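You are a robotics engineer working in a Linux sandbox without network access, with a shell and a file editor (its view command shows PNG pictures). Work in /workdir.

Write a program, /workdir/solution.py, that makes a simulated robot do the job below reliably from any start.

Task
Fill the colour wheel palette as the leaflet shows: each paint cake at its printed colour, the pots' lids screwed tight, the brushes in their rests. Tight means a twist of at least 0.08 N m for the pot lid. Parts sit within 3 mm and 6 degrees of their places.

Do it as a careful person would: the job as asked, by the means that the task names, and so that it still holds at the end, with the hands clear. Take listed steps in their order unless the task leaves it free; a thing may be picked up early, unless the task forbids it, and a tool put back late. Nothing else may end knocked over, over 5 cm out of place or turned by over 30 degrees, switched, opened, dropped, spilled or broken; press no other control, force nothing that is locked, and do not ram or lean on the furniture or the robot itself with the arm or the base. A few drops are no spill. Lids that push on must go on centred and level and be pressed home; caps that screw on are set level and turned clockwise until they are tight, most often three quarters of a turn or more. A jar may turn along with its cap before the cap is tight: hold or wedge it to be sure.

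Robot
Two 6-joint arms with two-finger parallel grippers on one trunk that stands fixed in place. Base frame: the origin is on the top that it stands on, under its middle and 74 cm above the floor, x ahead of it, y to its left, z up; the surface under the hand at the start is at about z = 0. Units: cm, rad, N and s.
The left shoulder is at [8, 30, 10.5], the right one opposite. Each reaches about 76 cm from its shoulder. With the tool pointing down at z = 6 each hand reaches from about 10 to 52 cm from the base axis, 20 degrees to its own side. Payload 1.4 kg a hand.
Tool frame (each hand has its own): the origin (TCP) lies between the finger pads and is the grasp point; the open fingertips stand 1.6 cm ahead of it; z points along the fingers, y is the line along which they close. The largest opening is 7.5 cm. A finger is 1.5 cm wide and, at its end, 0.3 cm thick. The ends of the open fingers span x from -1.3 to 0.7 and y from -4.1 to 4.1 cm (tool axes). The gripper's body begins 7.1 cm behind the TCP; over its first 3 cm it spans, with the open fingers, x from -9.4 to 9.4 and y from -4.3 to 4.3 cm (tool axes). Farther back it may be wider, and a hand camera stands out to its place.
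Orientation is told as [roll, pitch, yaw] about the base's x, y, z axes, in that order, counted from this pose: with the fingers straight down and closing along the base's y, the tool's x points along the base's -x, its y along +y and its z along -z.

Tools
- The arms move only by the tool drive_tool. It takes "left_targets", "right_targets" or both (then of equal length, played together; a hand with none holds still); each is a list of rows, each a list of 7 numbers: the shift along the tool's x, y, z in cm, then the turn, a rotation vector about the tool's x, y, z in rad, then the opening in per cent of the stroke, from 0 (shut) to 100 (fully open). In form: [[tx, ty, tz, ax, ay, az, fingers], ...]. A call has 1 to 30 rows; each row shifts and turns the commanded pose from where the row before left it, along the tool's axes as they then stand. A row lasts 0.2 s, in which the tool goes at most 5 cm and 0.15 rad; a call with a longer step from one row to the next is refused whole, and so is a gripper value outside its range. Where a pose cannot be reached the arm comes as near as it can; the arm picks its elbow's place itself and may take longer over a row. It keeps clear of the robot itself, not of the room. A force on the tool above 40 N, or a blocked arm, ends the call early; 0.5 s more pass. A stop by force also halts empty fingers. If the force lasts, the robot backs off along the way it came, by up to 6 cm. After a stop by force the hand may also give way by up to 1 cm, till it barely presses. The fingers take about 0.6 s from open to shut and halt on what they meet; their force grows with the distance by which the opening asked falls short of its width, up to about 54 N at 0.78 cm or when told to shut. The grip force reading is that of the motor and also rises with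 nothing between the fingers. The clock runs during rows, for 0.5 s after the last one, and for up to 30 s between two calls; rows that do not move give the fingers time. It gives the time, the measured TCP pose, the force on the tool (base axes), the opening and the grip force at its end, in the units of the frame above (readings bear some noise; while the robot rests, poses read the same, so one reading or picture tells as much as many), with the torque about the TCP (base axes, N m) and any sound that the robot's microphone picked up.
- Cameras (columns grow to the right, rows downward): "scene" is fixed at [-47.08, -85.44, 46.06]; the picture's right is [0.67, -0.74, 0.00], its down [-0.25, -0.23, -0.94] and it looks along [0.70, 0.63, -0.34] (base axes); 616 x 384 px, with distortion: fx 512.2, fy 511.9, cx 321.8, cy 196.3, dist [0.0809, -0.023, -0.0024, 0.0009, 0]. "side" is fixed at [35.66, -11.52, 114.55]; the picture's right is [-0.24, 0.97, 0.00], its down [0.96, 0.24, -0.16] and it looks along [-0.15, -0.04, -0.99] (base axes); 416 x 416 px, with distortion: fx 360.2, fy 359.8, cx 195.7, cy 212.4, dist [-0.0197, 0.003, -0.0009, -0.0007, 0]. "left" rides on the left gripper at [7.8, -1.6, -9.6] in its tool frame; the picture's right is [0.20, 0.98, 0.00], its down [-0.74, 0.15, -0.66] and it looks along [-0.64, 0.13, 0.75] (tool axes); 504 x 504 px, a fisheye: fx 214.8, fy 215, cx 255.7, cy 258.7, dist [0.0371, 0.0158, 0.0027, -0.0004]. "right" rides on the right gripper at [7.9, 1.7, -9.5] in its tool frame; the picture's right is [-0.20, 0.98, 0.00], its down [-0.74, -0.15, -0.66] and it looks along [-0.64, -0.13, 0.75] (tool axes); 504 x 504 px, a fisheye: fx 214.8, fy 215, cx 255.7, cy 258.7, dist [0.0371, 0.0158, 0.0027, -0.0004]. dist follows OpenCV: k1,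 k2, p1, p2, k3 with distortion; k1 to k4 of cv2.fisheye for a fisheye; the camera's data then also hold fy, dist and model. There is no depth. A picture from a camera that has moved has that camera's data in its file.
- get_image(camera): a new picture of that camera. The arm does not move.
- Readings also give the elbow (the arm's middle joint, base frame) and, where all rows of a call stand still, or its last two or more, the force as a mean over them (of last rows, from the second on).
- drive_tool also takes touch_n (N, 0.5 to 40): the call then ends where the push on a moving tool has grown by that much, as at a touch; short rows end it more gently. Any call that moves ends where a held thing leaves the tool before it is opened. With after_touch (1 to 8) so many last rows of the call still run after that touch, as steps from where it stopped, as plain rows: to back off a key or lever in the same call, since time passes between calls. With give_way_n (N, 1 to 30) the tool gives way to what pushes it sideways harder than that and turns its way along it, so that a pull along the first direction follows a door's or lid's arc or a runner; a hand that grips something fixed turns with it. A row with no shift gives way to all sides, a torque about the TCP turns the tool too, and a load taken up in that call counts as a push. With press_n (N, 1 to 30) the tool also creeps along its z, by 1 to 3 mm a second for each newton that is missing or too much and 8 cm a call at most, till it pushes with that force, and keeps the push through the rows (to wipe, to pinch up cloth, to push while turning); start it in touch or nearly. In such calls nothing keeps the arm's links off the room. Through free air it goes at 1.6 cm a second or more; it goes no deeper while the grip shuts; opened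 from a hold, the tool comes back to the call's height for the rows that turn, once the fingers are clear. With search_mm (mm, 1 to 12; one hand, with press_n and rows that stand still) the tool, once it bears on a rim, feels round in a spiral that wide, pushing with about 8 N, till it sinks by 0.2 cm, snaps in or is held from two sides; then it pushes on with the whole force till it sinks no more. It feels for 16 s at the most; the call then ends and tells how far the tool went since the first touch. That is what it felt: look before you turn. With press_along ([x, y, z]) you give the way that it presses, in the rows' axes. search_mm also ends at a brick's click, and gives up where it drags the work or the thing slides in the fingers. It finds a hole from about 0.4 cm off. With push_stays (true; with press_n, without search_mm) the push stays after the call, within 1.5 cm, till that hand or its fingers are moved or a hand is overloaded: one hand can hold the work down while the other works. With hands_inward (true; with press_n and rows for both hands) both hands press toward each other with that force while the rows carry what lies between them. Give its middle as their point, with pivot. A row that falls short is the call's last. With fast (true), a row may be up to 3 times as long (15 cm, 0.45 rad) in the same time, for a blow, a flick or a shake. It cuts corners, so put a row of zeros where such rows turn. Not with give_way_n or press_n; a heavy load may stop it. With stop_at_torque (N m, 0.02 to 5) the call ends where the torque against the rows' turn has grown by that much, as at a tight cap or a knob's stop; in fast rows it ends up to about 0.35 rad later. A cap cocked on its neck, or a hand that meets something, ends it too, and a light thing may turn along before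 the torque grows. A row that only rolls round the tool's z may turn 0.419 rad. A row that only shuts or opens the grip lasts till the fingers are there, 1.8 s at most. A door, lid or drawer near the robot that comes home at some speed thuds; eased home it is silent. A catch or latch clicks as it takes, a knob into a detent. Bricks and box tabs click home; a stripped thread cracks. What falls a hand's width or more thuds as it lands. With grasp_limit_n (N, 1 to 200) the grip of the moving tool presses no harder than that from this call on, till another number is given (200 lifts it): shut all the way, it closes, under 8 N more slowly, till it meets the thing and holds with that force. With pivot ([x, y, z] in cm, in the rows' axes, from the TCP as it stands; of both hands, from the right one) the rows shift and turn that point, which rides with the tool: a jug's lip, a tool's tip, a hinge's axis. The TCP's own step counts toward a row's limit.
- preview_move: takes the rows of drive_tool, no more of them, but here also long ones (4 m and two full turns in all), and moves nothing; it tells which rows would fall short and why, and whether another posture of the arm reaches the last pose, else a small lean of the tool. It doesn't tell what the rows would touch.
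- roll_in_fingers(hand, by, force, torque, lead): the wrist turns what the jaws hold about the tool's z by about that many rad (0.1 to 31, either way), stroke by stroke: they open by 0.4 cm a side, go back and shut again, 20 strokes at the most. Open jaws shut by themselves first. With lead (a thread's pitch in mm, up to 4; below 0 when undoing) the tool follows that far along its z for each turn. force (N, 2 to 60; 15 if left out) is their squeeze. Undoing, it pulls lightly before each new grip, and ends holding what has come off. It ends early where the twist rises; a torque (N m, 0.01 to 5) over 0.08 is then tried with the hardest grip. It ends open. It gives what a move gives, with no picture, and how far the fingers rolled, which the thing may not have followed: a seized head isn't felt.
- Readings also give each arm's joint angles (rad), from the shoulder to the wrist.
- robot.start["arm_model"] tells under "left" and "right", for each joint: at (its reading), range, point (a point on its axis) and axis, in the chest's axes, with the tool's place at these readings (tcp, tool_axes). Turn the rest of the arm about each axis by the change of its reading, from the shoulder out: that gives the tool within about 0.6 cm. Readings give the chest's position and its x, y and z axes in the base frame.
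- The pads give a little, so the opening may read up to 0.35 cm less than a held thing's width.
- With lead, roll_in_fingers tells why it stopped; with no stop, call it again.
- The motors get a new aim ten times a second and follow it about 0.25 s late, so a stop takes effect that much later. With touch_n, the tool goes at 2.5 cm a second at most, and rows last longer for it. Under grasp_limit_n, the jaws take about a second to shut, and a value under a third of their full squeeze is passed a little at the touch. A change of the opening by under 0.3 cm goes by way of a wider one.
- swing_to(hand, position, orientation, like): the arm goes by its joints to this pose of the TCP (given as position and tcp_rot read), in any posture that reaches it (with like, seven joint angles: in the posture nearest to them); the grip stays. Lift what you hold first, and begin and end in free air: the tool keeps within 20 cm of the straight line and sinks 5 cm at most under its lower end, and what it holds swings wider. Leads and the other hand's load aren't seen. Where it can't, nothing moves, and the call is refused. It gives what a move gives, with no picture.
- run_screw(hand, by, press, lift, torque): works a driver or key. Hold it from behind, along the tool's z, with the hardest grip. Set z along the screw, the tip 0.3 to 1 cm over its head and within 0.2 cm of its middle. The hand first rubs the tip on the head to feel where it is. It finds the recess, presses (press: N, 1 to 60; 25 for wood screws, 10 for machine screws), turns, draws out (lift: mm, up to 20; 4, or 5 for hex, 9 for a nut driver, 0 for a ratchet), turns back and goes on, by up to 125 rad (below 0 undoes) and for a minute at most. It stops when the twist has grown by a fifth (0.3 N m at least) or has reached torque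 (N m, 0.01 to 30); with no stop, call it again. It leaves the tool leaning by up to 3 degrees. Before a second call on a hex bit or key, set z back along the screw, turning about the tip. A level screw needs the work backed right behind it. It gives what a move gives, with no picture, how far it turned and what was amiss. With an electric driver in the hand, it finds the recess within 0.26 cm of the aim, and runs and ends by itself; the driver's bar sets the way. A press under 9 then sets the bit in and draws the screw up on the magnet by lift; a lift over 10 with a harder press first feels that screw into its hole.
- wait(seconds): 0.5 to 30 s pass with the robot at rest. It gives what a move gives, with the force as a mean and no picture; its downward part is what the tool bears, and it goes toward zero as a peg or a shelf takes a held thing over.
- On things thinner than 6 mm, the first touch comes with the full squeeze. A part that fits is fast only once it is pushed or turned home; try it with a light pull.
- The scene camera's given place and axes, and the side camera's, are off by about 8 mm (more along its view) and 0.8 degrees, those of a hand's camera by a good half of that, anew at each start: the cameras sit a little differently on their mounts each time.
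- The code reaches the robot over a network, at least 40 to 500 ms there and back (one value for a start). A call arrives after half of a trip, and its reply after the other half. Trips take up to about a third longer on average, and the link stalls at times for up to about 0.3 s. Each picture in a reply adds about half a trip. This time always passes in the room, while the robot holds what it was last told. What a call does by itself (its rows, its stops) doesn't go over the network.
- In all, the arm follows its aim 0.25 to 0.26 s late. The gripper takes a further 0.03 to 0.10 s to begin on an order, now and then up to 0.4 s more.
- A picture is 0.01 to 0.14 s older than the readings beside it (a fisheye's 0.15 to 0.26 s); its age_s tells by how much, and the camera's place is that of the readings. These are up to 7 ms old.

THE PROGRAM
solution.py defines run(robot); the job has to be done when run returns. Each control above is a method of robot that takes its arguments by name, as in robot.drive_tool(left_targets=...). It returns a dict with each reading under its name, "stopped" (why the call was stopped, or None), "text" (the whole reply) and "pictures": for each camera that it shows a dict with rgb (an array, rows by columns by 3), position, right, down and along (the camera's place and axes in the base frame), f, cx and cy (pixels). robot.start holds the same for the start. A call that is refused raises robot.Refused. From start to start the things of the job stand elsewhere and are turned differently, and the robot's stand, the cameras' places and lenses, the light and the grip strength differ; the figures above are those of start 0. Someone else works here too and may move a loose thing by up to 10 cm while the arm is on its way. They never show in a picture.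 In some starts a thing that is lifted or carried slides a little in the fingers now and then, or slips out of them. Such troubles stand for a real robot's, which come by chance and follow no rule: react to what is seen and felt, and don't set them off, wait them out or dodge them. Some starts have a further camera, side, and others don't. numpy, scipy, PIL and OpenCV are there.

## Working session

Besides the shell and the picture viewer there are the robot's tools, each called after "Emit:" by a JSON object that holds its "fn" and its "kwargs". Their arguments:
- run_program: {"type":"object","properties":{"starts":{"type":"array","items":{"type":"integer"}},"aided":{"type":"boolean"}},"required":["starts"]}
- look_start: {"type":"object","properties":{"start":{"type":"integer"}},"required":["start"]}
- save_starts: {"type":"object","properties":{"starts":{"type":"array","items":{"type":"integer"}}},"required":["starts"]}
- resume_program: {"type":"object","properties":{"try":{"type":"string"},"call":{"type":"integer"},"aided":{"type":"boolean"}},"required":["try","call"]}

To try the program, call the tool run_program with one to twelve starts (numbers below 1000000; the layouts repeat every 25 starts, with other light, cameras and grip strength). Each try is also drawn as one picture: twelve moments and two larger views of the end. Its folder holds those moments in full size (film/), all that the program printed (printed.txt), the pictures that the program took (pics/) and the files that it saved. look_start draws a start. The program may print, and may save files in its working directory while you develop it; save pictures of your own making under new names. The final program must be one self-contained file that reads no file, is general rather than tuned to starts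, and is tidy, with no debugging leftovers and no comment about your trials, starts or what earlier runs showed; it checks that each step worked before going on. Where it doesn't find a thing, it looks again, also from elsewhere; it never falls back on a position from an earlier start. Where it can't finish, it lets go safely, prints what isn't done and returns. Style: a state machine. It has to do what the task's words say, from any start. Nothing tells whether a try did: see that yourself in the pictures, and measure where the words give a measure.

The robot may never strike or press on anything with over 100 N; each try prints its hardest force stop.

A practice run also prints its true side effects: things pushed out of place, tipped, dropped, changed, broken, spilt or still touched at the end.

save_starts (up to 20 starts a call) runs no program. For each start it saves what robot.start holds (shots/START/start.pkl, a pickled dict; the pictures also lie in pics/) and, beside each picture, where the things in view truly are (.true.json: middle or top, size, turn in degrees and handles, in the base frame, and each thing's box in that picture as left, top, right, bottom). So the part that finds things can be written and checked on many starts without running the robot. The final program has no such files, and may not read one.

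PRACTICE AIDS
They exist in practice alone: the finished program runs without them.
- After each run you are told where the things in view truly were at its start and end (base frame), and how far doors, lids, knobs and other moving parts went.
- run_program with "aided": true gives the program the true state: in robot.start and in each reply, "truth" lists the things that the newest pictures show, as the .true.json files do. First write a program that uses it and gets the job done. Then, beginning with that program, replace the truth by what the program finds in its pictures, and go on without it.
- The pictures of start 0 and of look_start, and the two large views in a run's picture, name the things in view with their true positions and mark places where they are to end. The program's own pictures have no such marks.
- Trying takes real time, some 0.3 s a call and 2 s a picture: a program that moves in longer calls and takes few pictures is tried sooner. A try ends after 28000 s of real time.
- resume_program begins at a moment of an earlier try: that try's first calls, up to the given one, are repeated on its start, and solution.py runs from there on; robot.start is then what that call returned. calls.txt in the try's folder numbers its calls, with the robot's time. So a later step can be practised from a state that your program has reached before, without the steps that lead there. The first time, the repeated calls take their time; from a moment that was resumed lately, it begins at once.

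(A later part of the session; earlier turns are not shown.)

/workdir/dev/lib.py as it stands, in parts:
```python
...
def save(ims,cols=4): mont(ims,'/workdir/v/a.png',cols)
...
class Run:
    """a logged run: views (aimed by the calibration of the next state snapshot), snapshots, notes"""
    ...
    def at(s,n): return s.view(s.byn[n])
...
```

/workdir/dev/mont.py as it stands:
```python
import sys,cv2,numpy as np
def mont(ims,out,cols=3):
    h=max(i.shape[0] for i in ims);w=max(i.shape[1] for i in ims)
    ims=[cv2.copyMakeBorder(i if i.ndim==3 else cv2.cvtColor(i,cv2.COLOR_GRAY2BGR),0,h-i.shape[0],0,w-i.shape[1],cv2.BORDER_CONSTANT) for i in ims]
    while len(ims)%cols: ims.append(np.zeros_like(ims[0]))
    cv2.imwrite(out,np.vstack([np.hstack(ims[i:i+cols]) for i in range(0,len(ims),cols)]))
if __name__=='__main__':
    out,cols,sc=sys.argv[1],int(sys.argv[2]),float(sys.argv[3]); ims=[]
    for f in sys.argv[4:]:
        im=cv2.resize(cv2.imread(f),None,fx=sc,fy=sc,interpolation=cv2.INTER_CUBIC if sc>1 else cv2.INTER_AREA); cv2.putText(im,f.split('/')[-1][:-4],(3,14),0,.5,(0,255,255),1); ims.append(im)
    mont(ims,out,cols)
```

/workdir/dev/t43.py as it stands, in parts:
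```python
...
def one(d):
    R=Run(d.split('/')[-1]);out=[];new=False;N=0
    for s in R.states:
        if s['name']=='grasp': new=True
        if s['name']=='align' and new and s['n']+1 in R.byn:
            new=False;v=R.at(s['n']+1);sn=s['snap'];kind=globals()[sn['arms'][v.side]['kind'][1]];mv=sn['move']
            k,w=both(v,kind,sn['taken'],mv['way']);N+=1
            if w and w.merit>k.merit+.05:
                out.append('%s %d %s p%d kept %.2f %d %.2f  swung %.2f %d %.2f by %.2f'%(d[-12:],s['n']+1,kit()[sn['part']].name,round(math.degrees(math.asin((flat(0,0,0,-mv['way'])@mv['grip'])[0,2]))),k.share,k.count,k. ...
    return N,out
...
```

Emit:
{"fn": "run_program", "kwargs": {"starts": [152,161,165,162,168,166,156,150,151,155,159,170], "aided": true}}

```text
start 152: the program ran to its end; ended at 1149 s after 672 calls; force stops 0; side effects: none; picture: runs/019_start152/film.png
truly, at the start (base frame, cm): colour wheel palette middle [34.4, -18.4, 1.3], turned -43.0 degrees; yellow paint cake middle [19.6, 10.8, 0.9], turned -26.0 degrees; orange paint cake middle [15.9, -4.0, 0.9], turned -48.0 degrees; red paint cake middle [43.6, -42.9, 0.9], turned 143.0 degrees; pink paint cake middle [2.5, 16.5, 0.9], turned -139.0 degrees; purple paint cake middle [-10.8, 1.7, 0.9], turned 10.0 degrees; blue paint cake middle [6.9, -7.0, 0.9], turned 42.0 degrees; teal paint cake middle [39.0, -48.5, 0.9], turned -141.0 degrees; green paint cake middle [49.8, -59.4, 0.9], turned -120.0 degrees; white paint cake middle [19.8, 1.5, 0.9], turned -49.0 degrees; black paint cake middle [10.1, 14.5, 0.9], turned 28.0 degrees; brown paint cake middle [8.8, 2.9, 0.9], turned -63.0 degrees; grey paint cake middle [10.4, -12.6, 0.9], turned 164.0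 degrees; mixing dish middle [-2.7, -14.8, 1.0], turned 177.0 degrees; water pot middle [50.7, -37.1, 2.5], turned -10.0 degrees; water pot middle [53.1, -47.9, 2.5], turned -59.0 degrees
truly, at the end (base frame, cm): colour wheel palette middle [34.4, -18.4, 1.3], turned -43.0 degrees; yellow paint cake middle [37.1, -8.0, 2.1], turned -102.0 degrees; orange paint cake middle [39.4, -13.1, 2.1], turned -113.0 degrees; red paint cake middle [37.5, -18.3, 2.1], turned -139.0 degrees; pink paint cake middle [32.5, -20.6, 2.1], turned -102.0 degrees; purple paint cake middle [27.4, -18.6, 2.1], turned 121.0 degrees; blue paint cake middle [25.0, -13.7, 2.1], turned 101.0 degrees; teal paint cake middle [27.0, -8.5, 2.1], turned -59.0 degrees; green paint cake middle [31.9, -6.3, 2.1], turned -71.0 degrees; white paint cake middle [31.8, -0.9, 2.1], turned -111.0 degrees; black paint cake middle [44.6, -12.9, 2.1], turned -108.0 degrees; brown paint cake middle [32.7, -25.8, 2.1], turned -102.0 degrees; grey paint cake middle [19.7, -13.9, 2.1], turned -165.0 degrees; mixing dish middle [32.2, -13.4, 2.2], turned 38.0 degrees; water pot middle [49.8, -19.1, 3.7], turned 46.0 degrees; water pot middle [44.5, -24.8, 3.7], turned 46.0 degrees
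pink: it is no longer where it was seen
sponge: it is no longer where it was seen
sponge: no hand can take it to its place
sponge: no hand can take it to its place
sponge: no hand can take it to its place
not done: sponge
real 1976 cpu 175 calls 672 pics 133

start 161: the program ran to its end; ended at 1258 s after 718 calls; force stops 0; side effects: none; picture: runs/019_start161/film.png
truly, at the start (base frame, cm): colour wheel palette middle [37.3, -9.8, 1.3], turned -45.0 degrees; yellow paint cake middle [20.1, 7.9, 0.9], turned -33.0 degrees; orange paint cake middle [18.6, 1.3, 0.9], turned 125.0 degrees; red paint cake middle [28.2, -28.3, 0.9], turned -64.0 degrees; pink paint cake middle [12.4, 20.7, 0.9], turned -19.0 degrees; purple paint cake middle [-0.2, 11.5, 0.9], turned 13.0 degrees; blue paint cake middle [9.5, -10.2, 0.9], turned -37.0 degrees; teal paint cake middle [55.0, -38.6, 0.9], turned -144.0 degrees; green paint cake middle [36.1, -53.1, 0.9], turned -102.0 degrees; white paint cake middle [26.1, 16.6, 0.9], turned -131.0 degrees; black paint cake middle [28.7, 30.7, 0.9], turned -133.0 degrees; brown paint cake middle [13.7, 11.9, 0.9], turned 176.0 degrees; grey paint cake middle [13.8, -15.0, 0.9], turned -39.0 degrees; mixing dish middle [-1.6, -14.5, 1.0], turned 124.0 degrees; water pot middle [49.0, -31.9, 2.5], turned -57.0 degrees; water pot middle [61.6, -34.8, 2.5], turned -23.0 degrees
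truly, at the end (base frame, cm): colour wheel palette middle [37.3, -9.8, 1.3], turned -45.0 degrees; yellow paint cake middle [40.4, 0.5, 2.1], turned -94.0 degrees; orange paint cake middle [42.5, -4.7, 2.1], turned 70.0 degrees; red paint cake middle [40.4, -9.8, 2.1], turned -29.0 degrees; pink paint cake middle [35.3, -11.9, 2.1], turned 52.0 degrees; purple paint cake middle [30.2, -9.8, 2.1], turned 106.0 degrees; blue paint cake middle [28.1, -4.6, 2.1], turned -42.0 degrees; teal paint cake middle [30.3, 0.5, 2.1], turned -111.0 degrees; green paint cake middle [35.3, 2.5, 2.1], turned -44.0 degrees; white paint cake middle [35.4, 7.8, 2.1], turned -129.0 degrees; black paint cake middle [47.8, -4.8, 2.1], turned 159.0 degrees; brown paint cake middle [35.2, -17.2, 2.1], turned 148.0 degrees; grey paint cake middle [22.9, -4.6, 2.1], turned -4.0 degrees; mixing dish middle [35.3, -4.6, 2.2], turned 68.0 degrees; water pot middle [52.7, -11.1, 3.7], turned -45.0 degrees; water pot middle [47.2, -16.6, 3.7], turned 45.0 degrees
dish: it is no longer where it was seen
dish: it is no longer where it was seen
brush: no hand can take it to its place
brush: no hand can take it to its place
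brush: no hand can take it to its place
not done: brush
real 2072 cpu 176 calls 718 pics 146

start 165: the program ran to its end; ended at 1067 s after 630 calls; force stops 0; side effects: none; picture: runs/019_start165/film.png
truly, at the start (base frame, cm): colour wheel palette middle [28.5, -23.0, 1.3], turned -89.0 degrees; yellow paint cake middle [39.5, 2.2, 0.9], turned -156.0 degrees; orange paint cake middle [21.7, 0.2, 0.9], turned -73.0 degrees; red paint cake middle [6.3, -41.9, 0.9], turned 5.0 degrees; pink paint cake middle [29.5, 13.1, 0.9], turned -34.0 degrees; purple paint cake middle [4.0, 11.3, 0.9], turned 23.0 degrees; blue paint cake middle [16.3, 11.3, 0.9], turned -73.0 degrees; teal paint cake middle [-2.1, -36.4, 0.9], turned 76.0 degrees; green paint cake middle [6.3, -56.8, 0.9], turned 83.0 degrees; white paint cake middle [27.6, -2.0, 0.9], turned -88.0 degrees; black paint cake middle [46.8, 16.7, 0.9], turned -118.0 degrees; brown paint cake middle [23.1, 6.5, 0.9], turned -92.0 degrees; grey paint cake middle [9.8, -8.9, 0.9], turned -39.0 degrees; mixing dish middle [23.3, 20.3, 1.0], turned 91.0 degrees; water pot middle [23.6, -48.8, 2.5], turned 27.0 degrees; water pot middle [16.1, -56.7, 2.5], turned -23.0 degrees
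truly, at the end (base frame, cm): colour wheel palette middle [28.5, -23.0, 1.3], turned -89.0 degrees; yellow paint cake middle [37.9, -17.9, 2.1], turned 106.0 degrees; orange paint cake middle [35.7, -23.1, 2.1], turned -102.0 degrees; red paint cake middle [30.8, -25.2, 2.1], turned 152.0 degrees; pink paint cake middle [25.6, -23.2, 2.1], turned -107.0 degrees; purple paint cake middle [23.3, -18.1, 2.1], turned 11.0 degrees; blue paint cake middle [25.5, -13.0, 2.1], turned -129.0 degrees; teal paint cake middle [30.6, -10.8, 2.1], turned 168.0 degrees; green paint cake middle [35.6, -12.9, 2.1], turned 150.0 degrees; white paint cake middle [39.3, -9.1, 2.1], turned -175.0 degrees; black paint cake middle [39.5, -26.8, 2.1], turned -159.0 degrees; brown paint cake middle [21.9, -26.9, 2.1], turned -91.0 degrees; grey paint cake middle [21.8, -9.4, 2.1], turned -70.0 degrees; mixing dish middle [30.6, -18.0, 2.2], turned 109.0 degrees; water pot middle [38.6, -34.7, 3.7], turned 179.0 degrees; water pot middle [30.8, -34.8, 3.7], turned 89.0 degrees
the palette is filled
real 1844 cpu 104 calls 630 pics 118

start 162: the program ran to its end; ended at 922 s after 598 calls; force stops 0; side effects: none; picture: runs/019_start162/film.png
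truly, at the start (base frame, cm): colour wheel palette middle [29.0, -23.0, 1.3], turned -90.0 degrees; yellow paint cake middle [36.0, 10.7, 0.9], turned -84.0 degrees; orange paint cake middle [25.6, -2.5, 0.9], turned -86.0 degrees; red paint cake middle [6.6, -43.9, 0.9], turned -94.0 degrees; pink paint cake middle [29.9, 5.0, 0.9], turned -102.0 degrees; purple paint cake middle [10.0, 17.2, 0.9], turned -134.0 degrees; blue paint cake middle [14.1, 2.1, 0.9], turned 47.0 degrees; teal paint cake middle [17.1, -59.9, 0.9], turned -174.0 degrees; green paint cake middle [10.8, -50.9, 0.9], turned -92.0 degrees; white paint cake middle [32.6, -1.9, 0.9], turned -71.0 degrees; black paint cake middle [22.5, 14.9, 0.9], turned -94.0 degrees; brown paint cake middle [23.5, 5.3, 0.9], turned -98.0 degrees; grey paint cake middle [8.3, -10.7, 0.9], turned -6.0 degrees; mixing dish middle [45.0, 5.9, 1.0], turned -10.0 degrees; water pot middle [24.3, -45.3, 2.5], turned -73.0 degrees; water pot middle [24.4, -53.0, 2.5], turned -83.0 degrees
truly, at the end (base frame, cm): colour wheel palette middle [29.0, -23.0, 1.3], turned -90.0 degrees; yellow paint cake middle [38.3, -18.0, 2.1], turned -149.0 degrees; orange paint cake middle [36.2, -23.1, 2.1], turned -121.0 degrees; red paint cake middle [31.2, -25.2, 2.1], turned 44.0 degrees; pink paint cake middle [26.1, -23.1, 2.1], turned -141.0 degrees; purple paint cake middle [24.0, -17.9, 2.1], turned -59.0 degrees; blue paint cake middle [26.1, -12.9, 2.1], turned -18.0 degrees; teal paint cake middle [31.2, -10.9, 2.1], turned -104.0 degrees; green paint cake middle [36.3, -12.9, 2.1], turned -29.0 degrees; white paint cake middle [40.0, -9.2, 2.1], turned -152.0 degrees; black paint cake middle [40.0, -26.8, 2.1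], turned -153.0 degrees; brown paint cake middle [22.4, -26.8, 2.1], turned -179.0 degrees; grey paint cake middle [22.5, -9.2, 2.1], turned -42.0 degrees; mixing dish middle [31.2, -18.0, 2.2], turned -42.0 degrees; water pot middle [31.2, -34.8, 3.7], turned -2.0 degrees; water pot middle [39.0, -34.8, 3.7], turned 89.0 degrees
brush: it is no longer where it was seen
brush: it is no longer where it was seen
the palette is filled
real 1672 cpu 96 calls 598 pics 121

start 168: the program ran to its end; ended at 1090 s after 806 calls; force stops 0; side effects: none; picture: runs/019_start168/film.png
truly, at the start (base frame, cm): colour wheel palette middle [34.9, -8.6, 1.3], turned -89.0 degrees; yellow paint cake middle [41.9, 17.9, 0.9], turned -70.0 degrees; orange paint cake middle [16.4, 3.0, 0.9], turned -76.0 degrees; red paint cake middle [11.7, -17.8, 0.9], turned -84.0 degrees; pink paint cake middle [36.0, 35.3, 0.9], turned -122.0 degrees; purple paint cake middle [22.9, 24.0, 0.9], turned 78.0 degrees; blue paint cake middle [14.4, 21.7, 0.9], turned -104.0 degrees; teal paint cake middle [16.8, -30.0, 0.9], turned 168.0 degrees; green paint cake middle [14.6, -47.3, 0.9], turned 60.0 degrees; white paint cake middle [35.6, 14.0, 0.9], turned -74.0 degrees; black paint cake middle [50.6, 23.2, 0.9], turned -128.0 degrees; brown paint cake middle [29.4, 22.6, 0.9], turned -57.0 degrees; grey paint cake middle [27.8, 14.6, 0.9], turned -31.0 degrees; mixing dish middle [46.0, 30.5, 1.0], turned -87.0 degrees; water pot middle [29.9, -32.6, 2.5], turned -66.0 degrees; water pot middle [30.0, -40.1, 2.5], turned -99.0 degrees
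truly, at the end (base frame, cm): colour wheel palette middle [34.9, -8.6, 1.3], turned -89.0 degrees; yellow paint cake middle [44.2, -3.5, 2.1], turned -110.0 degrees; orange paint cake middle [42.3, -8.7, 2.1], turned -59.0 degrees; red paint cake middle [37.1, -10.8, 2.1], turned -146.0 degrees; pink paint cake middle [32.0, -8.8, 2.1], turned -180.0 degrees; purple paint cake middle [29.8, -3.7, 2.1], turned 20.0 degrees; blue paint cake middle [31.9, 1.5, 2.1], turned 117.0 degrees; teal paint cake middle [37.0, 3.6, 2.1], turned 7.0 degrees; green paint cake middle [42.0, 1.6, 2.1], turned 166.0 degrees; white paint cake middle [45.7, 5.3, 2.1], turned -114.0 degrees; black paint cake middle [45.9, -12.3, 2.1], turned -167.0 degrees; brown paint cake middle [28.3, -12.5, 2.1], turned -79.0 degrees; grey paint cake middle [28.1, 5.0, 2.1], turned -12.0 degrees; mixing dish middle [37.1, -3.6, 2.2], turned -145.0 degrees; water pot middle [45.2, -20.3, 3.7], turned -89.0 degrees; water pot middle [37.2, -20.5, 3.7], turned -89.0 degrees
lid: it does not come to rest over its place
lid: it does not come to rest over its place
the palette is filled
real 2064 cpu 94 calls 806 pics 163

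start 166: the program ran to its end; ended at 1023 s after 618 calls; force stops 0; side effects: none; picture: runs/019_start166/film.png
truly, at the start (base frame, cm): colour wheel palette middle [29.0, -23.6, 1.3], turned -90.0 degrees; yellow paint cake middle [34.5, 4.8, 0.9], turned -107.0 degrees; orange paint cake middle [23.9, -3.0, 0.9], turned -102.0 degrees; red paint cake middle [10.8, -45.5, 0.9], turned 71.0 degrees; pink paint cake middle [32.0, 24.9, 0.9], turned 146.0 degrees; purple paint cake middle [11.5, 21.8, 0.9], turned 3.0 degrees; blue paint cake middle [9.3, 2.5, 0.9], turned -47.0 degrees; teal paint cake middle [2.4, -42.7, 0.9], turned 43.0 degrees; green paint cake middle [3.8, -56.3, 0.9], turned -29.0 degrees; white paint cake middle [32.5, -1.6, 0.9], turned -139.0 degrees; black paint cake middle [27.4, 16.4, 0.9], turned 124.0 degrees; brown paint cake middle [25.0, 2.9, 0.9], turned 175.0 degrees; grey paint cake middle [11.0, -11.0, 0.9], turned -84.0 degrees; mixing dish middle [43.1, 10.0, 1.0], turned -124.0 degrees; water pot middle [26.7, -46.0, 2.5], turned -71.0 degrees; water pot middle [19.6, -68.8, 2.5], turned -105.0 degrees
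truly, at the end (base frame, cm): colour wheel palette middle [29.0, -23.6, 1.3], turned -90.0 degrees; yellow paint cake middle [38.4, -18.5, 2.1], turned 157.0 degrees; orange paint cake middle [36.2, -23.7, 2.1], turned -152.0 degrees; red paint cake middle [31.2, -25.8, 2.1], turned -158.0 degrees; pink paint cake middle [26.1, -23.7, 2.1], turned 65.0 degrees; purple paint cake middle [23.9, -18.7, 2.1], turned 60.0 degrees; blue paint cake middle [26.0, -13.6, 2.1], turned -24.0 degrees; teal paint cake middle [31.0, -11.4, 2.1], turned -156.0 degrees; green paint cake middle [36.1, -13.5, 2.1], turned 47.0 degrees; white paint cake middle [39.9, -9.7, 2.1], turned 135.0 degrees; black paint cake middle [40.0, -27.3, 2.1], turned 104.0 degrees; brown paint cake middle [22.4, -27.4, 2.1], turned -173.0 degrees; grey paint cake middle [22.3, -9.9, 2.1], turned -42.0 degrees; mixing dish middle [31.1, -18.6, 2.2], turned -171.0 degrees; water pot middle [39.0, -35.4, 3.7], turned 91.0 degrees; water pot middle [31.3, -35.4, 3.7], turned -1.0 degrees
pink: it is no longer where it was seen
sponge: it is no longer where it was seen
the palette is filled
real 1819 cpu 104 calls 618 pics 125

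start 156: the program ran to its end; ended at 919 s after 614 calls; force stops 0; side effects: none; picture: runs/019_start156/film.png
truly, at the start (base frame, cm): colour wheel palette middle [31.7, -24.6, 1.3], turned -91.0 degrees; yellow paint cake middle [45.0, 0.6, 0.9], turned -94.0 degrees; orange paint cake middle [26.5, -1.5, 0.9], turned 53.0 degrees; red paint cake middle [23.7, -49.1, 0.9], turned -155.0 degrees; pink paint cake middle [29.0, 12.1, 0.9], turned -93.0 degrees; purple paint cake middle [22.6, 13.8, 0.9], turned 141.0 degrees; blue paint cake middle [23.0, 5.6, 0.9], turned -81.0 degrees; teal paint cake middle [7.9, -54.1, 0.9], turned -172.0 degrees; green paint cake middle [15.5, -55.4, 0.9], turned -33.0 degrees; white paint cake middle [36.5, -1.6, 0.9], turned 150.0 degrees; black paint cake middle [49.2, 7.3, 0.9], turned -175.0 degrees; brown paint cake middle [37.6, 9.4, 0.9], turned -61.0 degrees; grey paint cake middle [4.8, -13.8, 0.9], turned -58.0 degrees; mixing dish middle [35.6, 17.5, 1.0], turned 4.0 degrees; water pot middle [31.1, -46.0, 2.5], turned -70.0 degrees; water pot middle [27.3, -56.4, 2.5], turned 146.0 degrees
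truly, at the end (base frame, cm): colour wheel palette middle [31.7, -24.6, 1.3], turned -91.0 degrees; yellow paint cake middle [41.2, -19.8, 2.1], turned -174.0 degrees; orange paint cake middle [39.0, -24.7, 2.1], turned 12.0 degrees; red paint cake middle [33.8, -26.8, 2.1], turned -108.0 degrees; pink paint cake middle [28.8, -24.7, 2.1], turned -160.0 degrees; purple paint cake middle [26.7, -19.5, 2.1], turned 77.0 degrees; blue paint cake middle [28.9, -14.5, 2.1], turned -129.0 degrees; teal paint cake middle [34.1, -12.4, 2.1], turned -83.0 degrees; green paint cake middle [39.1, -14.6, 2.1], turned 7.0 degrees; white paint cake middle [42.9, -10.9, 2.1], turned 83.0 degrees; black paint cake middle [42.5, -28.6, 2.1], turned 152.0 degrees; brown paint cake middle [25.0, -28.2, 2.1], turned -60.0 degrees; grey paint cake middle [25.3, -10.7, 2.1], turned -99.0 degrees; mixing dish middle [33.9, -19.6, 2.2], turned -45.0 degrees; water pot middle [33.6, -36.4, 3.7], turned -1.0 degrees; water pot middle [41.4, -36.5, 3.7], turned -91.0 degrees
the palette is filled
real 1584 cpu 98 calls 614 pics 123

start 150: the program ran to its end; ended at 1200 s after 554 calls; force stops 0; side effects: none; picture: runs/019_start150/film.png
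truly, at the start (base frame, cm): colour wheel palette middle [31.7, -18.6, 1.3], turned -88.0 degrees; yellow paint cake middle [44.3, 13.0, 0.9], turned 129.0 degrees; orange paint cake middle [29.4, 6.1, 0.9], turned -100.0 degrees; red paint cake middle [13.3, -38.4, 0.9], turned -7.0 degrees; pink paint cake middle [24.4, 23.9, 0.9], turned 141.0 degrees; purple paint cake middle [15.5, 21.6, 0.9], turned -1.0 degrees; blue paint cake middle [14.9, 11.1, 0.9], turned 111.0 degrees; teal paint cake middle [22.0, -45.0, 0.9], turned 97.0 degrees; green paint cake middle [13.3, -49.4, 0.9], turned 43.0 degrees; white paint cake middle [37.2, 2.8, 0.9], turned -62.0 degrees; black paint cake middle [37.4, 10.0, 0.9], turned 84.0 degrees; brown paint cake middle [23.0, 15.2, 0.9], turned -107.0 degrees; grey paint cake middle [10.5, -4.7, 0.9], turned -102.0 degrees; mixing dish middle [47.2, 4.7, 1.0], turned -122.0 degrees; water pot middle [31.4, -44.6, 2.5], turned -94.0 degrees; water pot middle [34.0, -51.2, 2.5], turned -87.0 degrees
truly, at the end (base frame, cm): colour wheel palette middle [31.0, -21.6, 1.3], turned -88.0 degrees; yellow paint cake middle [40.2, -16.4, 2.1], turned 98.0 degrees; orange paint cake middle [38.2, -21.4, 2.1], turned -149.0 degrees; red paint cake middle [33.2, -23.7, 2.1], turned 5.0 degrees; pink paint cake middle [24.4, 23.9, 0.9], turned 141.0 degrees; purple paint cake middle [15.5, 21.6, 0.9], turned -1.0 degrees; blue paint cake middle [27.8, -11.6, 2.1], turned 3.0 degrees; teal paint cake middle [32.8, -9.3, 2.1], turned -165.0 degrees; green paint cake middle [13.3, -49.4, 0.9], turned 43.0 degrees; white paint cake middle [37.2, 2.8, 0.9], turned -62.0 degrees; black paint cake middle [42.0, -25.0, 2.1], turned -130.0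 degrees; brown paint cake middle [23.0, 15.2, 0.9], turned -107.0 degrees; grey paint cake middle [10.5, -4.7, 0.9], turned -102.0 degrees; mixing dish middle [32.9, -16.5, 2.2], turned -133.0 degrees; water pot middle [31.4, -44.6, 2.5], turned -94.0 degrees; water pot middle [41.3, -33.1, 3.7], turned 91.0 degrees
teal: test drop
blue: test drop
blue: it is no longer where it was seen
black: test drop
dish: it is no longer where it was seen
dish: test drop
brush: test drop
lid: test drop
not done: pink, green, purple, grey, brown, white, sponge, brush, pot, lid
real 1948 cpu 249 calls 554 pics 104

start 151: the program ran to its end; ended at 1190 s after 586 calls; force stops 0; side effects: none; picture: runs/019_start151/film.png
truly, at the start (base frame, cm): colour wheel palette middle [36.3, -18.8, 1.3], turned -89.0 degrees; yellow paint cake middle [34.5, 11.2, 0.9], turned -86.0 degrees; orange paint cake middle [19.2, 5.3, 0.9], turned 122.0 degrees; red paint cake middle [21.3, -46.8, 0.9], turned -77.0 degrees; pink paint cake middle [24.3, 21.6, 0.9], turned -64.0 degrees; purple paint cake middle [11.1, 11.4, 0.9], turned 12.0 degrees; blue paint cake middle [27.9, 2.5, 0.9], turned -66.0 degrees; teal paint cake middle [28.0, -52.4, 0.9], turned 78.0 degrees; green paint cake middle [15.1, -52.2, 0.9], turned -94.0 degrees; white paint cake middle [42.2, 8.9, 0.9], turned -101.0 degrees; black paint cake middle [45.1, 16.4, 0.9], turned -72.0 degrees; brown paint cake middle [23.3, 13.9, 0.9], turned -90.0 degrees; grey paint cake middle [12.3, -9.3, 0.9], turned 69.0 degrees; mixing dish middle [57.1, 15.8, 1.0], turned 159.0 degrees; water pot middle [28.1, -44.4, 2.5], turned -77.0 degrees; water pot middle [12.7, -44.3, 2.5], turned -87.0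 degrees
truly, at the end (base frame, cm): colour wheel palette middle [36.3, -18.8, 1.3], turned -89.0 degrees; yellow paint cake middle [34.5, 11.2, 0.9], turned -86.0 degrees; orange paint cake middle [43.6, -18.8, 2.1], turned 57.0 degrees; red paint cake middle [21.3, -46.8, 0.9], turned -77.0 degrees; pink paint cake middle [33.5, -18.9, 2.1], turned -143.0 degrees; purple paint cake middle [31.3, -13.9, 2.1], turned -7.0 degrees; blue paint cake middle [27.9, 2.5, 0.9], turned -66.0 degrees; teal paint cake middle [38.4, -6.5, 2.1], turned -34.0 degrees; green paint cake middle [43.5, -8.6, 2.1], turned -31.0 degrees; white paint cake middle [42.2, 8.9, 0.9], turned -101.0 degrees; black paint cake middle [47.4, -22.4, 2.1], turned -179.0 degrees; brown paint cake middle [23.3, 13.9, 0.9], turned -90.0 degrees; grey paint cake middle [12.3, -9.3, 0.9], turned 69.0 degrees; mixing dish middle [38.4, -13.8, 2.2], turned 124.0 degrees; water pot middle [46.5, -30.5, 3.7], turned -1.0 degrees; water pot middle [12.7, -44.3, 2.5], turned -87.0 degrees
teal: test drop
purple: test drop
black: test drop
black: the fingers did not get hold of it
black: it is no longer where it was seen
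dish: test drop
brush: test drop
lid: test drop
not done: red, yellow, blue, grey, brown, white, sponge, brush, pot, lid
real 1913 cpu 230 calls 586 pics 114

start 155: the program ran to its end; ended at 1958 s after 826 calls; force stops 0; side effects: none; picture: runs/019_start155/film.png
truly, at the start (base frame, cm): colour wheel palette middle [35.3, -11.1, 1.3], turned -91.0 degrees; yellow paint cake middle [37.6, 22.4, 0.9], turned 87.0 degrees; orange paint cake middle [28.1, 15.9, 0.9], turned -103.0 degrees; red paint cake middle [14.2, -22.6, 0.9], turned -74.0 degrees; pink paint cake middle [42.3, 40.0, 0.9], turned 112.0 degrees; purple paint cake middle [13.1, 21.8, 0.9], turned -130.0 degrees; blue paint cake middle [14.1, 12.5, 0.9], turned -71.0 degrees; teal paint cake middle [21.8, -43.9, 0.9], turned 86.0 degrees; green paint cake middle [11.7, -48.7, 0.9], turned 68.0 degrees; white paint cake middle [37.6, 10.5, 0.9], turned -56.0 degrees; black paint cake middle [43.2, 30.7, 0.9], turned -99.0 degrees; brown paint cake middle [20.2, 25.0, 0.9], turned -72.0 degrees; grey paint cake middle [15.5, 3.0, 0.9], turned -108.0 degrees; mixing dish middle [48.7, 16.8, 1.0], turned -96.0 degrees; water pot middle [29.9, -33.4, 2.5], turned -52.0 degrees; water pot middle [29.2, -46.5, 2.5], turned 115.0 degrees
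truly, at the end (base frame, cm): colour wheel palette middle [35.3, -11.1, 1.3], turned -91.0 degrees; yellow paint cake middle [37.6, 22.4, 0.9], turned 87.0 degrees; orange paint cake middle [29.1, 17.6, 0.9], turned -80.0 degrees; red paint cake middle [37.4, -13.4, 2.1], turned -109.0 degrees; pink paint cake middle [42.3, 40.0, 0.9], turned 112.0 degrees; purple paint cake middle [30.3, -6.1, 2.1], turned -5.0 degrees; blue paint cake middle [32.5, -0.9, 2.1], turned -119.0 degrees; teal paint cake middle [21.8, -43.9, 0.9], turned 86.0 degrees; green paint cake middle [42.8, -1.2, 2.1], turned -83.0 degrees; white paint cake middle [46.5, 2.5, 2.1], turned 66.0 degrees; black paint cake middle [46.3, -15.1, 2.1], turned 172.0 degrees; brown paint cake middle [21.2, 31.1, 0.9], turned -71.0 degrees; grey paint cake middle [15.5, 3.0, 0.9], turned -108.0 degrees; mixing dish middle [48.7, 16.8, 1.0], turned -96.0 degrees; water pot middle [29.9, -33.4, 2.5], turned -52.0 degrees; water pot middle [22.7, 15.5, 2.5], turned 87.0 degrees
purple: test drop
purple: it is no longer where it was seen
black: it is no longer where it was seen
black: test drop
white: test drop
white: the fingers did not get hold of it
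white: it is no longer where it was seen
sponge: test drop
sponge: it is no longer where it was seen
pot: test drop
lid: test drop
lid: it is no longer where it was seen
lid: it has come off the pot
lid: the fingers did not get hold of it
lid: the fingers did not get hold of it
lid: the fingers did not get hold of it
lid: the fingers did not get hold of it
lid: it is no longer where it was seen
lid: no hand can take it to its place
not done: pink, orange, yellow, teal, grey, brown, dish, brush, brush, pot, lid, lid
real 3200 cpu 899 calls 826 pics 197

start 159: the program ran to its end; ended at 1390 s after 745 calls; force stops 0; side effects: none; picture: runs/019_start159/film.png
truly, at the start (base frame, cm): colour wheel palette middle [30.5, -17.9, 1.3], turned -86.0 degrees; yellow paint cake middle [39.9, 10.4, 0.9], turned -74.0 degrees; orange paint cake middle [32.5, 5.7, 0.9], turned 170.0 degrees; red paint cake middle [24.8, -39.8, 0.9], turned -86.0 degrees; pink paint cake middle [37.8, 27.9, 0.9], turned -27.0 degrees; purple paint cake middle [23.2, 18.5, 0.9], turned -94.0 degrees; blue paint cake middle [14.3, 9.3, 0.9], turned 126.0 degrees; teal paint cake middle [15.3, -45.4, 0.9], turned -76.0 degrees; green paint cake middle [24.7, -56.5, 0.9], turned 46.0 degrees; white paint cake middle [39.0, 4.1, 0.9], turned 46.0 degrees; black paint cake middle [47.6, 8.7, 0.9], turned -27.0 degrees; brown paint cake middle [22.9, 11.5, 0.9], turned -72.0 degrees; grey paint cake middle [11.2, -0.3, 0.9], turned -72.0 degrees; mixing dish middle [59.0, 13.3, 1.0], turned 97.0 degrees; water pot middle [31.0, -42.8, 2.5], turned -171.0 degrees; water pot middle [22.8, -48.6, 2.5], turned -53.0 degrees
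truly, at the end (base frame, cm): colour wheel palette middle [30.5, -17.9, 1.3], turned -86.0 degrees; yellow paint cake middle [39.8, 10.4, 0.9], turned -74.0 degrees; orange paint cake middle [37.7, -17.5, 2.1], turned 169.0 degrees; red paint cake middle [32.8, -19.9, 2.1], turned 1.0 degrees; pink paint cake middle [37.8, 27.9, 0.9], turned -27.0 degrees; purple paint cake middle [25.1, -13.3, 2.1], turned -137.0 degrees; blue paint cake middle [14.3, 9.3, 0.9], turned 126.0 degrees; teal paint cake middle [15.1, -45.3, 0.9], turned -77.0 degrees; green paint cake middle [36.9, -7.2, 2.1], turned 86.0 degrees; white paint cake middle [40.4, -3.2, 2.1], turned -119.0 degrees; black paint cake middle [47.6, 8.7, 0.9], turned -27.0 degrees; brown paint cake middle [24.1, -22.1, 2.1], turned -162.0 degrees; grey paint cake middle [11.2, -0.3, 0.9], turned -72.0 degrees; mixing dish middle [32.3, -12.7, 2.2], turned 50.0 degrees; water pot middle [41.4, -28.9, 3.7], turned -86.0 degrees; water pot middle [25.8, 11.7, 2.5], turned -39.0 degrees
purple: test drop
brown: test drop
white: test drop
white: it does not come to rest over its place
white: it does not come to rest over its place
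white: the palette is not to be made out
white: the fingers did not get hold of it
white: it is no longer where it was seen
white: it is no longer where it was seen
white: it is no longer where it was seen
white: it is no longer where it was seen
white: it is no longer where it was seen
white: it is no longer where it was seen
dish: test drop
pot: test drop
lid: test drop
lid: no hand can take it to its place
lid: no hand can take it to its place
lid: no hand can take it to its place
not done: pink, yellow, teal, blue, grey, black, sponge, brush, brush, pot, lid, lid
real 2334 cpu 406 calls 745 pics 161

start 170: the program ran to its end; ended at 2784 s after 1970 calls; force stops 0; side effects: none; picture: runs/019_start170/film.png
truly, at the start (base frame, cm): colour wheel palette middle [31.3, -14.5, 1.3], turned 87.0 degrees; yellow paint cake middle [35.4, 17.8, 0.9], turned -34.0 degrees; orange paint cake middle [16.6, 8.6, 0.9], turned -111.0 degrees; red paint cake middle [18.4, -37.0, 0.9], turned 13.0 degrees; pink paint cake middle [34.3, 26.4, 0.9], turned -91.0 degrees; purple paint cake middle [24.2, 30.2, 0.9], turned -97.0 degrees; blue paint cake middle [13.1, 16.4, 0.9], turned -99.0 degrees; teal paint cake middle [19.3, -45.2, 0.9], turned -140.0 degrees; green paint cake middle [10.5, -47.1, 0.9], turned -47.0 degrees; white paint cake middle [30.3, 10.4, 0.9], turned 46.0 degrees; black paint cake middle [22.7, 23.1, 0.9], turned 120.0 degrees; brown paint cake middle [29.2, 17.6, 0.9], turned -83.0 degrees; grey paint cake middle [22.6, 14.6, 0.9], turned -99.0 degrees; mixing dish middle [44.3, 27.1, 1.0], turned 15.0 degrees; water pot middle [26.8, -36.8, 2.5], turned -74.0 degrees; water pot middle [29.3, -53.0, 2.5], turned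 127.0 degrees
truly, at the end (base frame, cm): colour wheel palette middle [31.3, -14.5, 1.3], turned 87.0 degrees; yellow paint cake middle [35.4, 17.8, 0.9], turned -34.0 degrees; orange paint cake middle [16.5, 8.6, 0.9], turned -110.0 degrees; red paint cake middle [29.2, -12.2, 2.1], turned 88.0 degrees; pink paint cake middle [34.2, -14.5, 2.1], turned -134.0 degrees; purple paint cake middle [24.2, 30.2, 0.9], turned -97.0 degrees; blue paint cake middle [33.7, -24.7, 2.1], turned -72.0 degrees; teal paint cake middle [19.3, -45.2, 0.9], turned -140.0 degrees; green paint cake middle [23.5, -24.3, 2.1], turned 60.0 degrees; white paint cake middle [30.3, 10.4, 0.9], turned 46.0 degrees; black paint cake middle [22.4, -1.8, 2.1], turned 68.0 degrees; brown paint cake middle [38.1, -11.0, 2.1], turned -159.0 degrees; grey paint cake middle [22.6, 14.6, 0.9], turned -99.0 degrees; mixing dish middle [28.9, -19.4, 2.2], turned -84.0 degrees; water pot middle [18.3, -37.7, 2.5], turned -73.0 degrees; water pot middle [9.3, -11.8, 2.5], turned 134.0 degrees
blue: test drop
brown: test drop
black: test drop
dish: test drop
brush: it is no longer where it was seen
brush: it is no longer where it was seen
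brush: test drop
pot: it does not come to rest over its place
pot: it does not go into its place
pot: it does not go into its place
pot: it does not come to rest over its place
pot: it does not go into its place
pot: it does not go into its place
pot: it does not go into its place
pot: it does not go into its place
pot: it does not go into its place
pot: it does not go into its place
pot: it does not go into its place
pot: it does not go into its place
pot: it does not go into its place
pot: it does not come to rest over its place
pot: it does not go into its place
not done: orange, yellow, teal, purple, grey, white, sponge, brush, pot, pot, lid, lid
real 5637 cpu 671 calls 1970 pics 443
```

```bash
cd /workdir; grep -E "sponge" runs/019_start152/trace.txt | cut -c1-170 | head -24; echo; grep -E "brush|dish" runs/019_start161/trace.txt | grep -E "plan|drag|!!|verdict" | cut -c1-170 | head -24; echo; grep -hE "   drag" runs/019_start1{65,62,68,66,56}/trace.txt | cut -c1-170
```

```text
404 712    drag sponge right 9.5 [-9.146 -6.111  0.   ] [ 0.923 -0.088 -0.375] [ 80.51  -37.224   1.075]
404 712 reach sponge right
407 721 recover sponge right
408 724 choose_part sponge right
408 724 recover sponge right
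409 727 choose_part sponge right
409 727 recover sponge right
410 731 choose_part sponge right
410 731 recover sponge right
411 734 choose_part sponge right

350 558    plan dish right final True cost 2.9 pitch -10 [ -0.98  -14.591   1.   ] 
398 688    plan dish right final True cost 2.9 pitch 10 [ -1.626 -15.125   1.   ] 
417 728    plan dish right final True cost 3.0 pitch 20 [ -1.073 -14.675   1.   ] 
436 761    verdict dish 0.70 0.63 1 None
468 805    plan brush right final True cost 3.6 pitch 20 [ 65.836 -23.703   1.5  ] 
494 845    verdict brush 0.70 0.56 1 None
494 845    plan brush right final True cost 4.4 pitch 20 [ 68.374 -21.592   1.5  ] 
716 1252    verdict dish 0.70 0.62 3 None
716 1252    verdict brush 0.73 0.57 2 None

78 158    drag red right 2.6 [-0.  -3.5  0. ] [ 0.323  0.381 -0.866] [  4.07  -41.683   0.9  ]
```

```bash
cd /workdir; awk '/plan pot/{f=1} f' runs/019_start170/trace.txt | grep -vE "settle|load" | cut -c1-170 | head -50
```

```text
555 1222    plan pot right final True cost 1.6 pitch 10 [ 26.638 -53.633   1.8  ] 
555 1222 reach pot right
558 1229 grasp pot right
563 1237    opening 4.33 [-0.166  0.    -0.238  0.    -0.     0.   ]
563 1237 carry pot right
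566 1247 align pot right
567 1247    palette [ 0.234 -0.066 -0.074 -0.004 -0.013  0.003] [ 1.622  0.185  3.094 -0.009 -0.029 -0.018]
572 1254    palette [-0.036 -0.    -0.181  0.002 -0.011 -0.   ] [ 0.97   0.537  3.086 -0.003 -0.034 -0.007]
577 1260    palette [ 0.     0.016 -0.223  0.003 -0.011 -0.001] [ 0.822  0.648  3.104 -0.008 -0.025 -0.008]
582 1267    palette [ 0.031 -0.002 -0.158  0.003 -0.01   0.001] [ 0.684  0.729  3.091 -0.005 -0.031 -0.009]
587 1273    palette [-0.044  0.016 -0.224  0.006 -0.011 -0.001] [ 0.575  0.782  3.074 -0.005 -0.034 -0.   ]
592 1280    palette [-0.01   0.    -0.181  0.005 -0.009 -0.   ] [ 0.478  0.868  3.061 -0.006 -0.034 -0.008]
597 1286    palette [-0.089 -0.017 -0.18   0.003 -0.008 -0.002] [ 0.297  0.856  3.084  0.014 -0.026  0.01 ]
602 1293    palette [-0.064 -0.035 -0.145  0.002 -0.008 -0.001] [ 0.335  0.938  3.111  0.001 -0.015 -0.001]
606 1299    !! Setback('it does not come to rest over its place') 
606 1299 recover pot right
607 1300 rethink pot right
607 1300 carry pot right
609 1304 align pot right
610 1304    palette [ 0.124 -0.292 -0.017 -0.006 -0.008  0.002] [-3.39   0.904  1.739  0.04   0.136  0.013]
610 1304 rethink pot right
610 1304 carry pot right
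612 1308 align pot right
613 1308    palette [ 0.001  0.024  0.037 -0.007 -0.008 -0.001] [-3.28   1.001  2.041  0.037  0.123 -0.018]
613 1308 rethink pot right
613 1308 carry pot right
615 1312 align pot right
616 1312    palette [-0.316  0.051  0.047 -0.005 -0.002 -0.006] [-0.479  1.736  2.301  0.069  0.031 -0.009]
621 1318    palette [-0.061  0.004  0.217 -0.008  0.003  0.001] [-0.798  1.77   1.483  0.056  0.024 -0.007]
621 1318 rethink pot right
621 1318 carry pot right
623 1322 align pot right
624 1322    palette [ 0.22   0.094 -0.058 -0.001 -0.003  0.005] [-0.708 -0.032  3.064  0.012  0.011 -0.015]
629 1327    palette [ 0.186  0.099 -0.042  0.001 -0.01  -0.001] [-0.645 -0.167  1.827 -0.     0.026 -0.007]
633 1331    palette [-0.057 -0.013 -0.09   0.    -0.008 -0.001] [-0.457 -0.048  1.843 -0.009  0.029 -0.007]
637 1335    palette [ 0.046  0.014 -0.08   0.001 -0.008  0.001] [-0.131 -0.01   1.785 -0.012 -0.001 -0.013]
641 1338    palette [-0.111  0.022 -0.088  0.002 -0.008 -0.004] [-0.037  0.017  1.789 -0.017 -0.001  0.003]
645 1342    palette [-0.043 -0.001 -0.065  0.002 -0.006 -0.   ] [-0.011  0.024  1.793 -0.016 -0.001  0.004]
645 1342 insert pot right
648 1347 align pot right
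649 1347    palette [-0.077 -0.009  0.1   -0.    -0.004 -0.001] [ 0.001  0.122  2.414 -0.002  0.014  0.01 ]
654 1352    palette [ 0.078 -0.042  0.023 -0.002 -0.007  0.003] [-0.451  0.158  1.864  0.023  0.017 -0.007]
658 1355    palette [ 0.017  0.011 -0.041  0.001 -0.007 -0.   ] [-0.184  0.068  1.79   0.017 -0.014  0.004]
662 1359    palette [-0.016  0.024 -0.047  0.002 -0.007 -0.001] [-0.18   0.041  1.788  0.017 -0.013 -0.004]
666 1362    palette [ 0.028 -0.026 -0.064  0.001 -0.009 -0.001] [-0.175  0.025  1.794  0.017 -0.012 -0.002]
670 1366    palette [-0.017 -0.053 -0.028 -0.    -0.007  0.003] [-0.162  0.006  1.796  0.016 -0.013 -0.01 ]
670 1366 insert pot right
673 1371 align pot right
674 1371    palette [ 0.003  0.043  0.094 -0.001 -0.006 -0.001] [-0.356  0.131  2.273  0.027  0.005  0.008]
679 1376    palette [ 0.091  0.03  -0.003 -0.001 -0.006  0.002] [-0.461 -0.035  1.877 -0.01   0.051 -0.003]
```

```bash
cd /workdir/dev; grep -E "dropped|found|suspect|plan.*(tilt|brush)|!!|verdict brush" ../runs/019_start170/trace.txt | cut -c1-150 | head -36; cat > t56.py <<'E'
from lib import *
ims=[]
for a in sys.argv[1:]:
    r,ns=a.split(':');R=Run(r if '_' in r else '019_start'+r)
    for n in ns.split(','):
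        n=min(R.byn,key=lambda k:abs(k-int(n)));v=R.at(n);im=(255*(np.clip(v.pic['rgb'][:400,:,::-1],0,255)/255)**.75).astype('u1').copy();cv2.putText(im,'%s %d %s'%(r,n,v.d['state']['name']),(5,18),0,.6,(0,255,255),2);ims.append(im)
save(ims,3)
E
python t56.py 170:567,645,530 152:407,20 161:497
```

```text
158 231    dropped blue False [18.84   9.65   7.514]
158 231    !! Setback('test drop') 
169 254    suspect 1.05>0.95 tilt 0 [19.327 10.231  0.808]
169 254    found blue [19.327 10.231  0.808] tilt 0  ('true', array([20. , 10.3,  0.9]), 0)
200 303    dropped brown True [27.664 16.361 10.215]
211 330    suspect 0.86>0.68 tilt 179 [37.05  10.906  0.967]
237 459    suspect 0.32>0.26 tilt 18 [ 36.396 -11.88    1.834]
237 459    found brown [37.05  10.906  0.967] tilt 179  ('true', array([37.7, 11.8,  0.9]), 180)
237 459    plan brown right final False cost 18.8 pitch -48 [37.05  10.906  0.967] tilt 179>97
262 532    suspect 0.68>0.66 tilt 89 [ 11.307 -45.379   2.508]
283 629    suspect 0.51>0.04 tilt 88 [ 27.693 -74.131   1.694]
287 642    found brown [ 11.307 -45.379   2.508] tilt 89  ('true', array([ 13.4, -45.2,   1.8]), 91)
287 642    plan brown right final False cost 2.5 pitch 64 [ 11.307 -45.379   2.508] tilt 89>25
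336 727    dropped black False [24.546 -3.271  8.409]
336 727    !! Setback('test drop') 
347 754    suspect 0.53>0.47 tilt 1 [24.539 -3.467  3.565]
356 785    suspect 0.90>0.54 tilt 24 [25.142 -3.61   2.834]
362 798    suspect 0.61>0.56 tilt 0 [ 18.82  -11.257   2.395]
371 828    suspect 0.55>0.40 tilt 0 [22.13  14.013  1.242]
377 849    suspect 0.37>0.17 tilt 159 [29.206 -3.573  4.261]
383 871    suspect 0.52>0.14 tilt 89 [20.113 -0.508  4.192]
395 918    suspect 0.85>0.31 tilt 1 [24.631 -3.498  3.516]
398 925    suspect 0.71>0.12 tilt 90 [19.109 -1.532  4.338]
402 941    found black [ 18.82  -11.257   2.395] tilt 0 seated ('true', array([25.7, -2.9,  3.5]), 0)
414 980    dropped dish False [44.012 18.369  7.851]
414 980    !! Setback('test drop') 
425 1020    suspect 1.15>1.10 tilt 1 [44.678 17.961  0.74 ]
425 1020    found dish [44.678 17.961  0.74 ] tilt 1  ('true', array([45. , 19.1,  1. ]), 0)
462 1070    plan brush right final True cost 2.4 pitch 10 [ 50.065 -40.885   1.5  ] 
467 1080    !! Setback('it is no longer where it was seen') 
471 1086    plan brush right final True cost 2.5 pitch 10 [ 50.073 -40.979   1.5  ] 
474 1090    !! Setback('it is no longer where it was seen') 
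478 1096    plan brush right final True cost 2.7 pitch -10 [ 49.948 -40.785   1.5  ] 
490 1113    dropped brush False [ 44.353 -32.799   8.675]
490 1113    !! Setback('test drop') 
501 1135    suspect 0.89>0.63 tilt 1 [ 44.675 -31.859   1.858]
```

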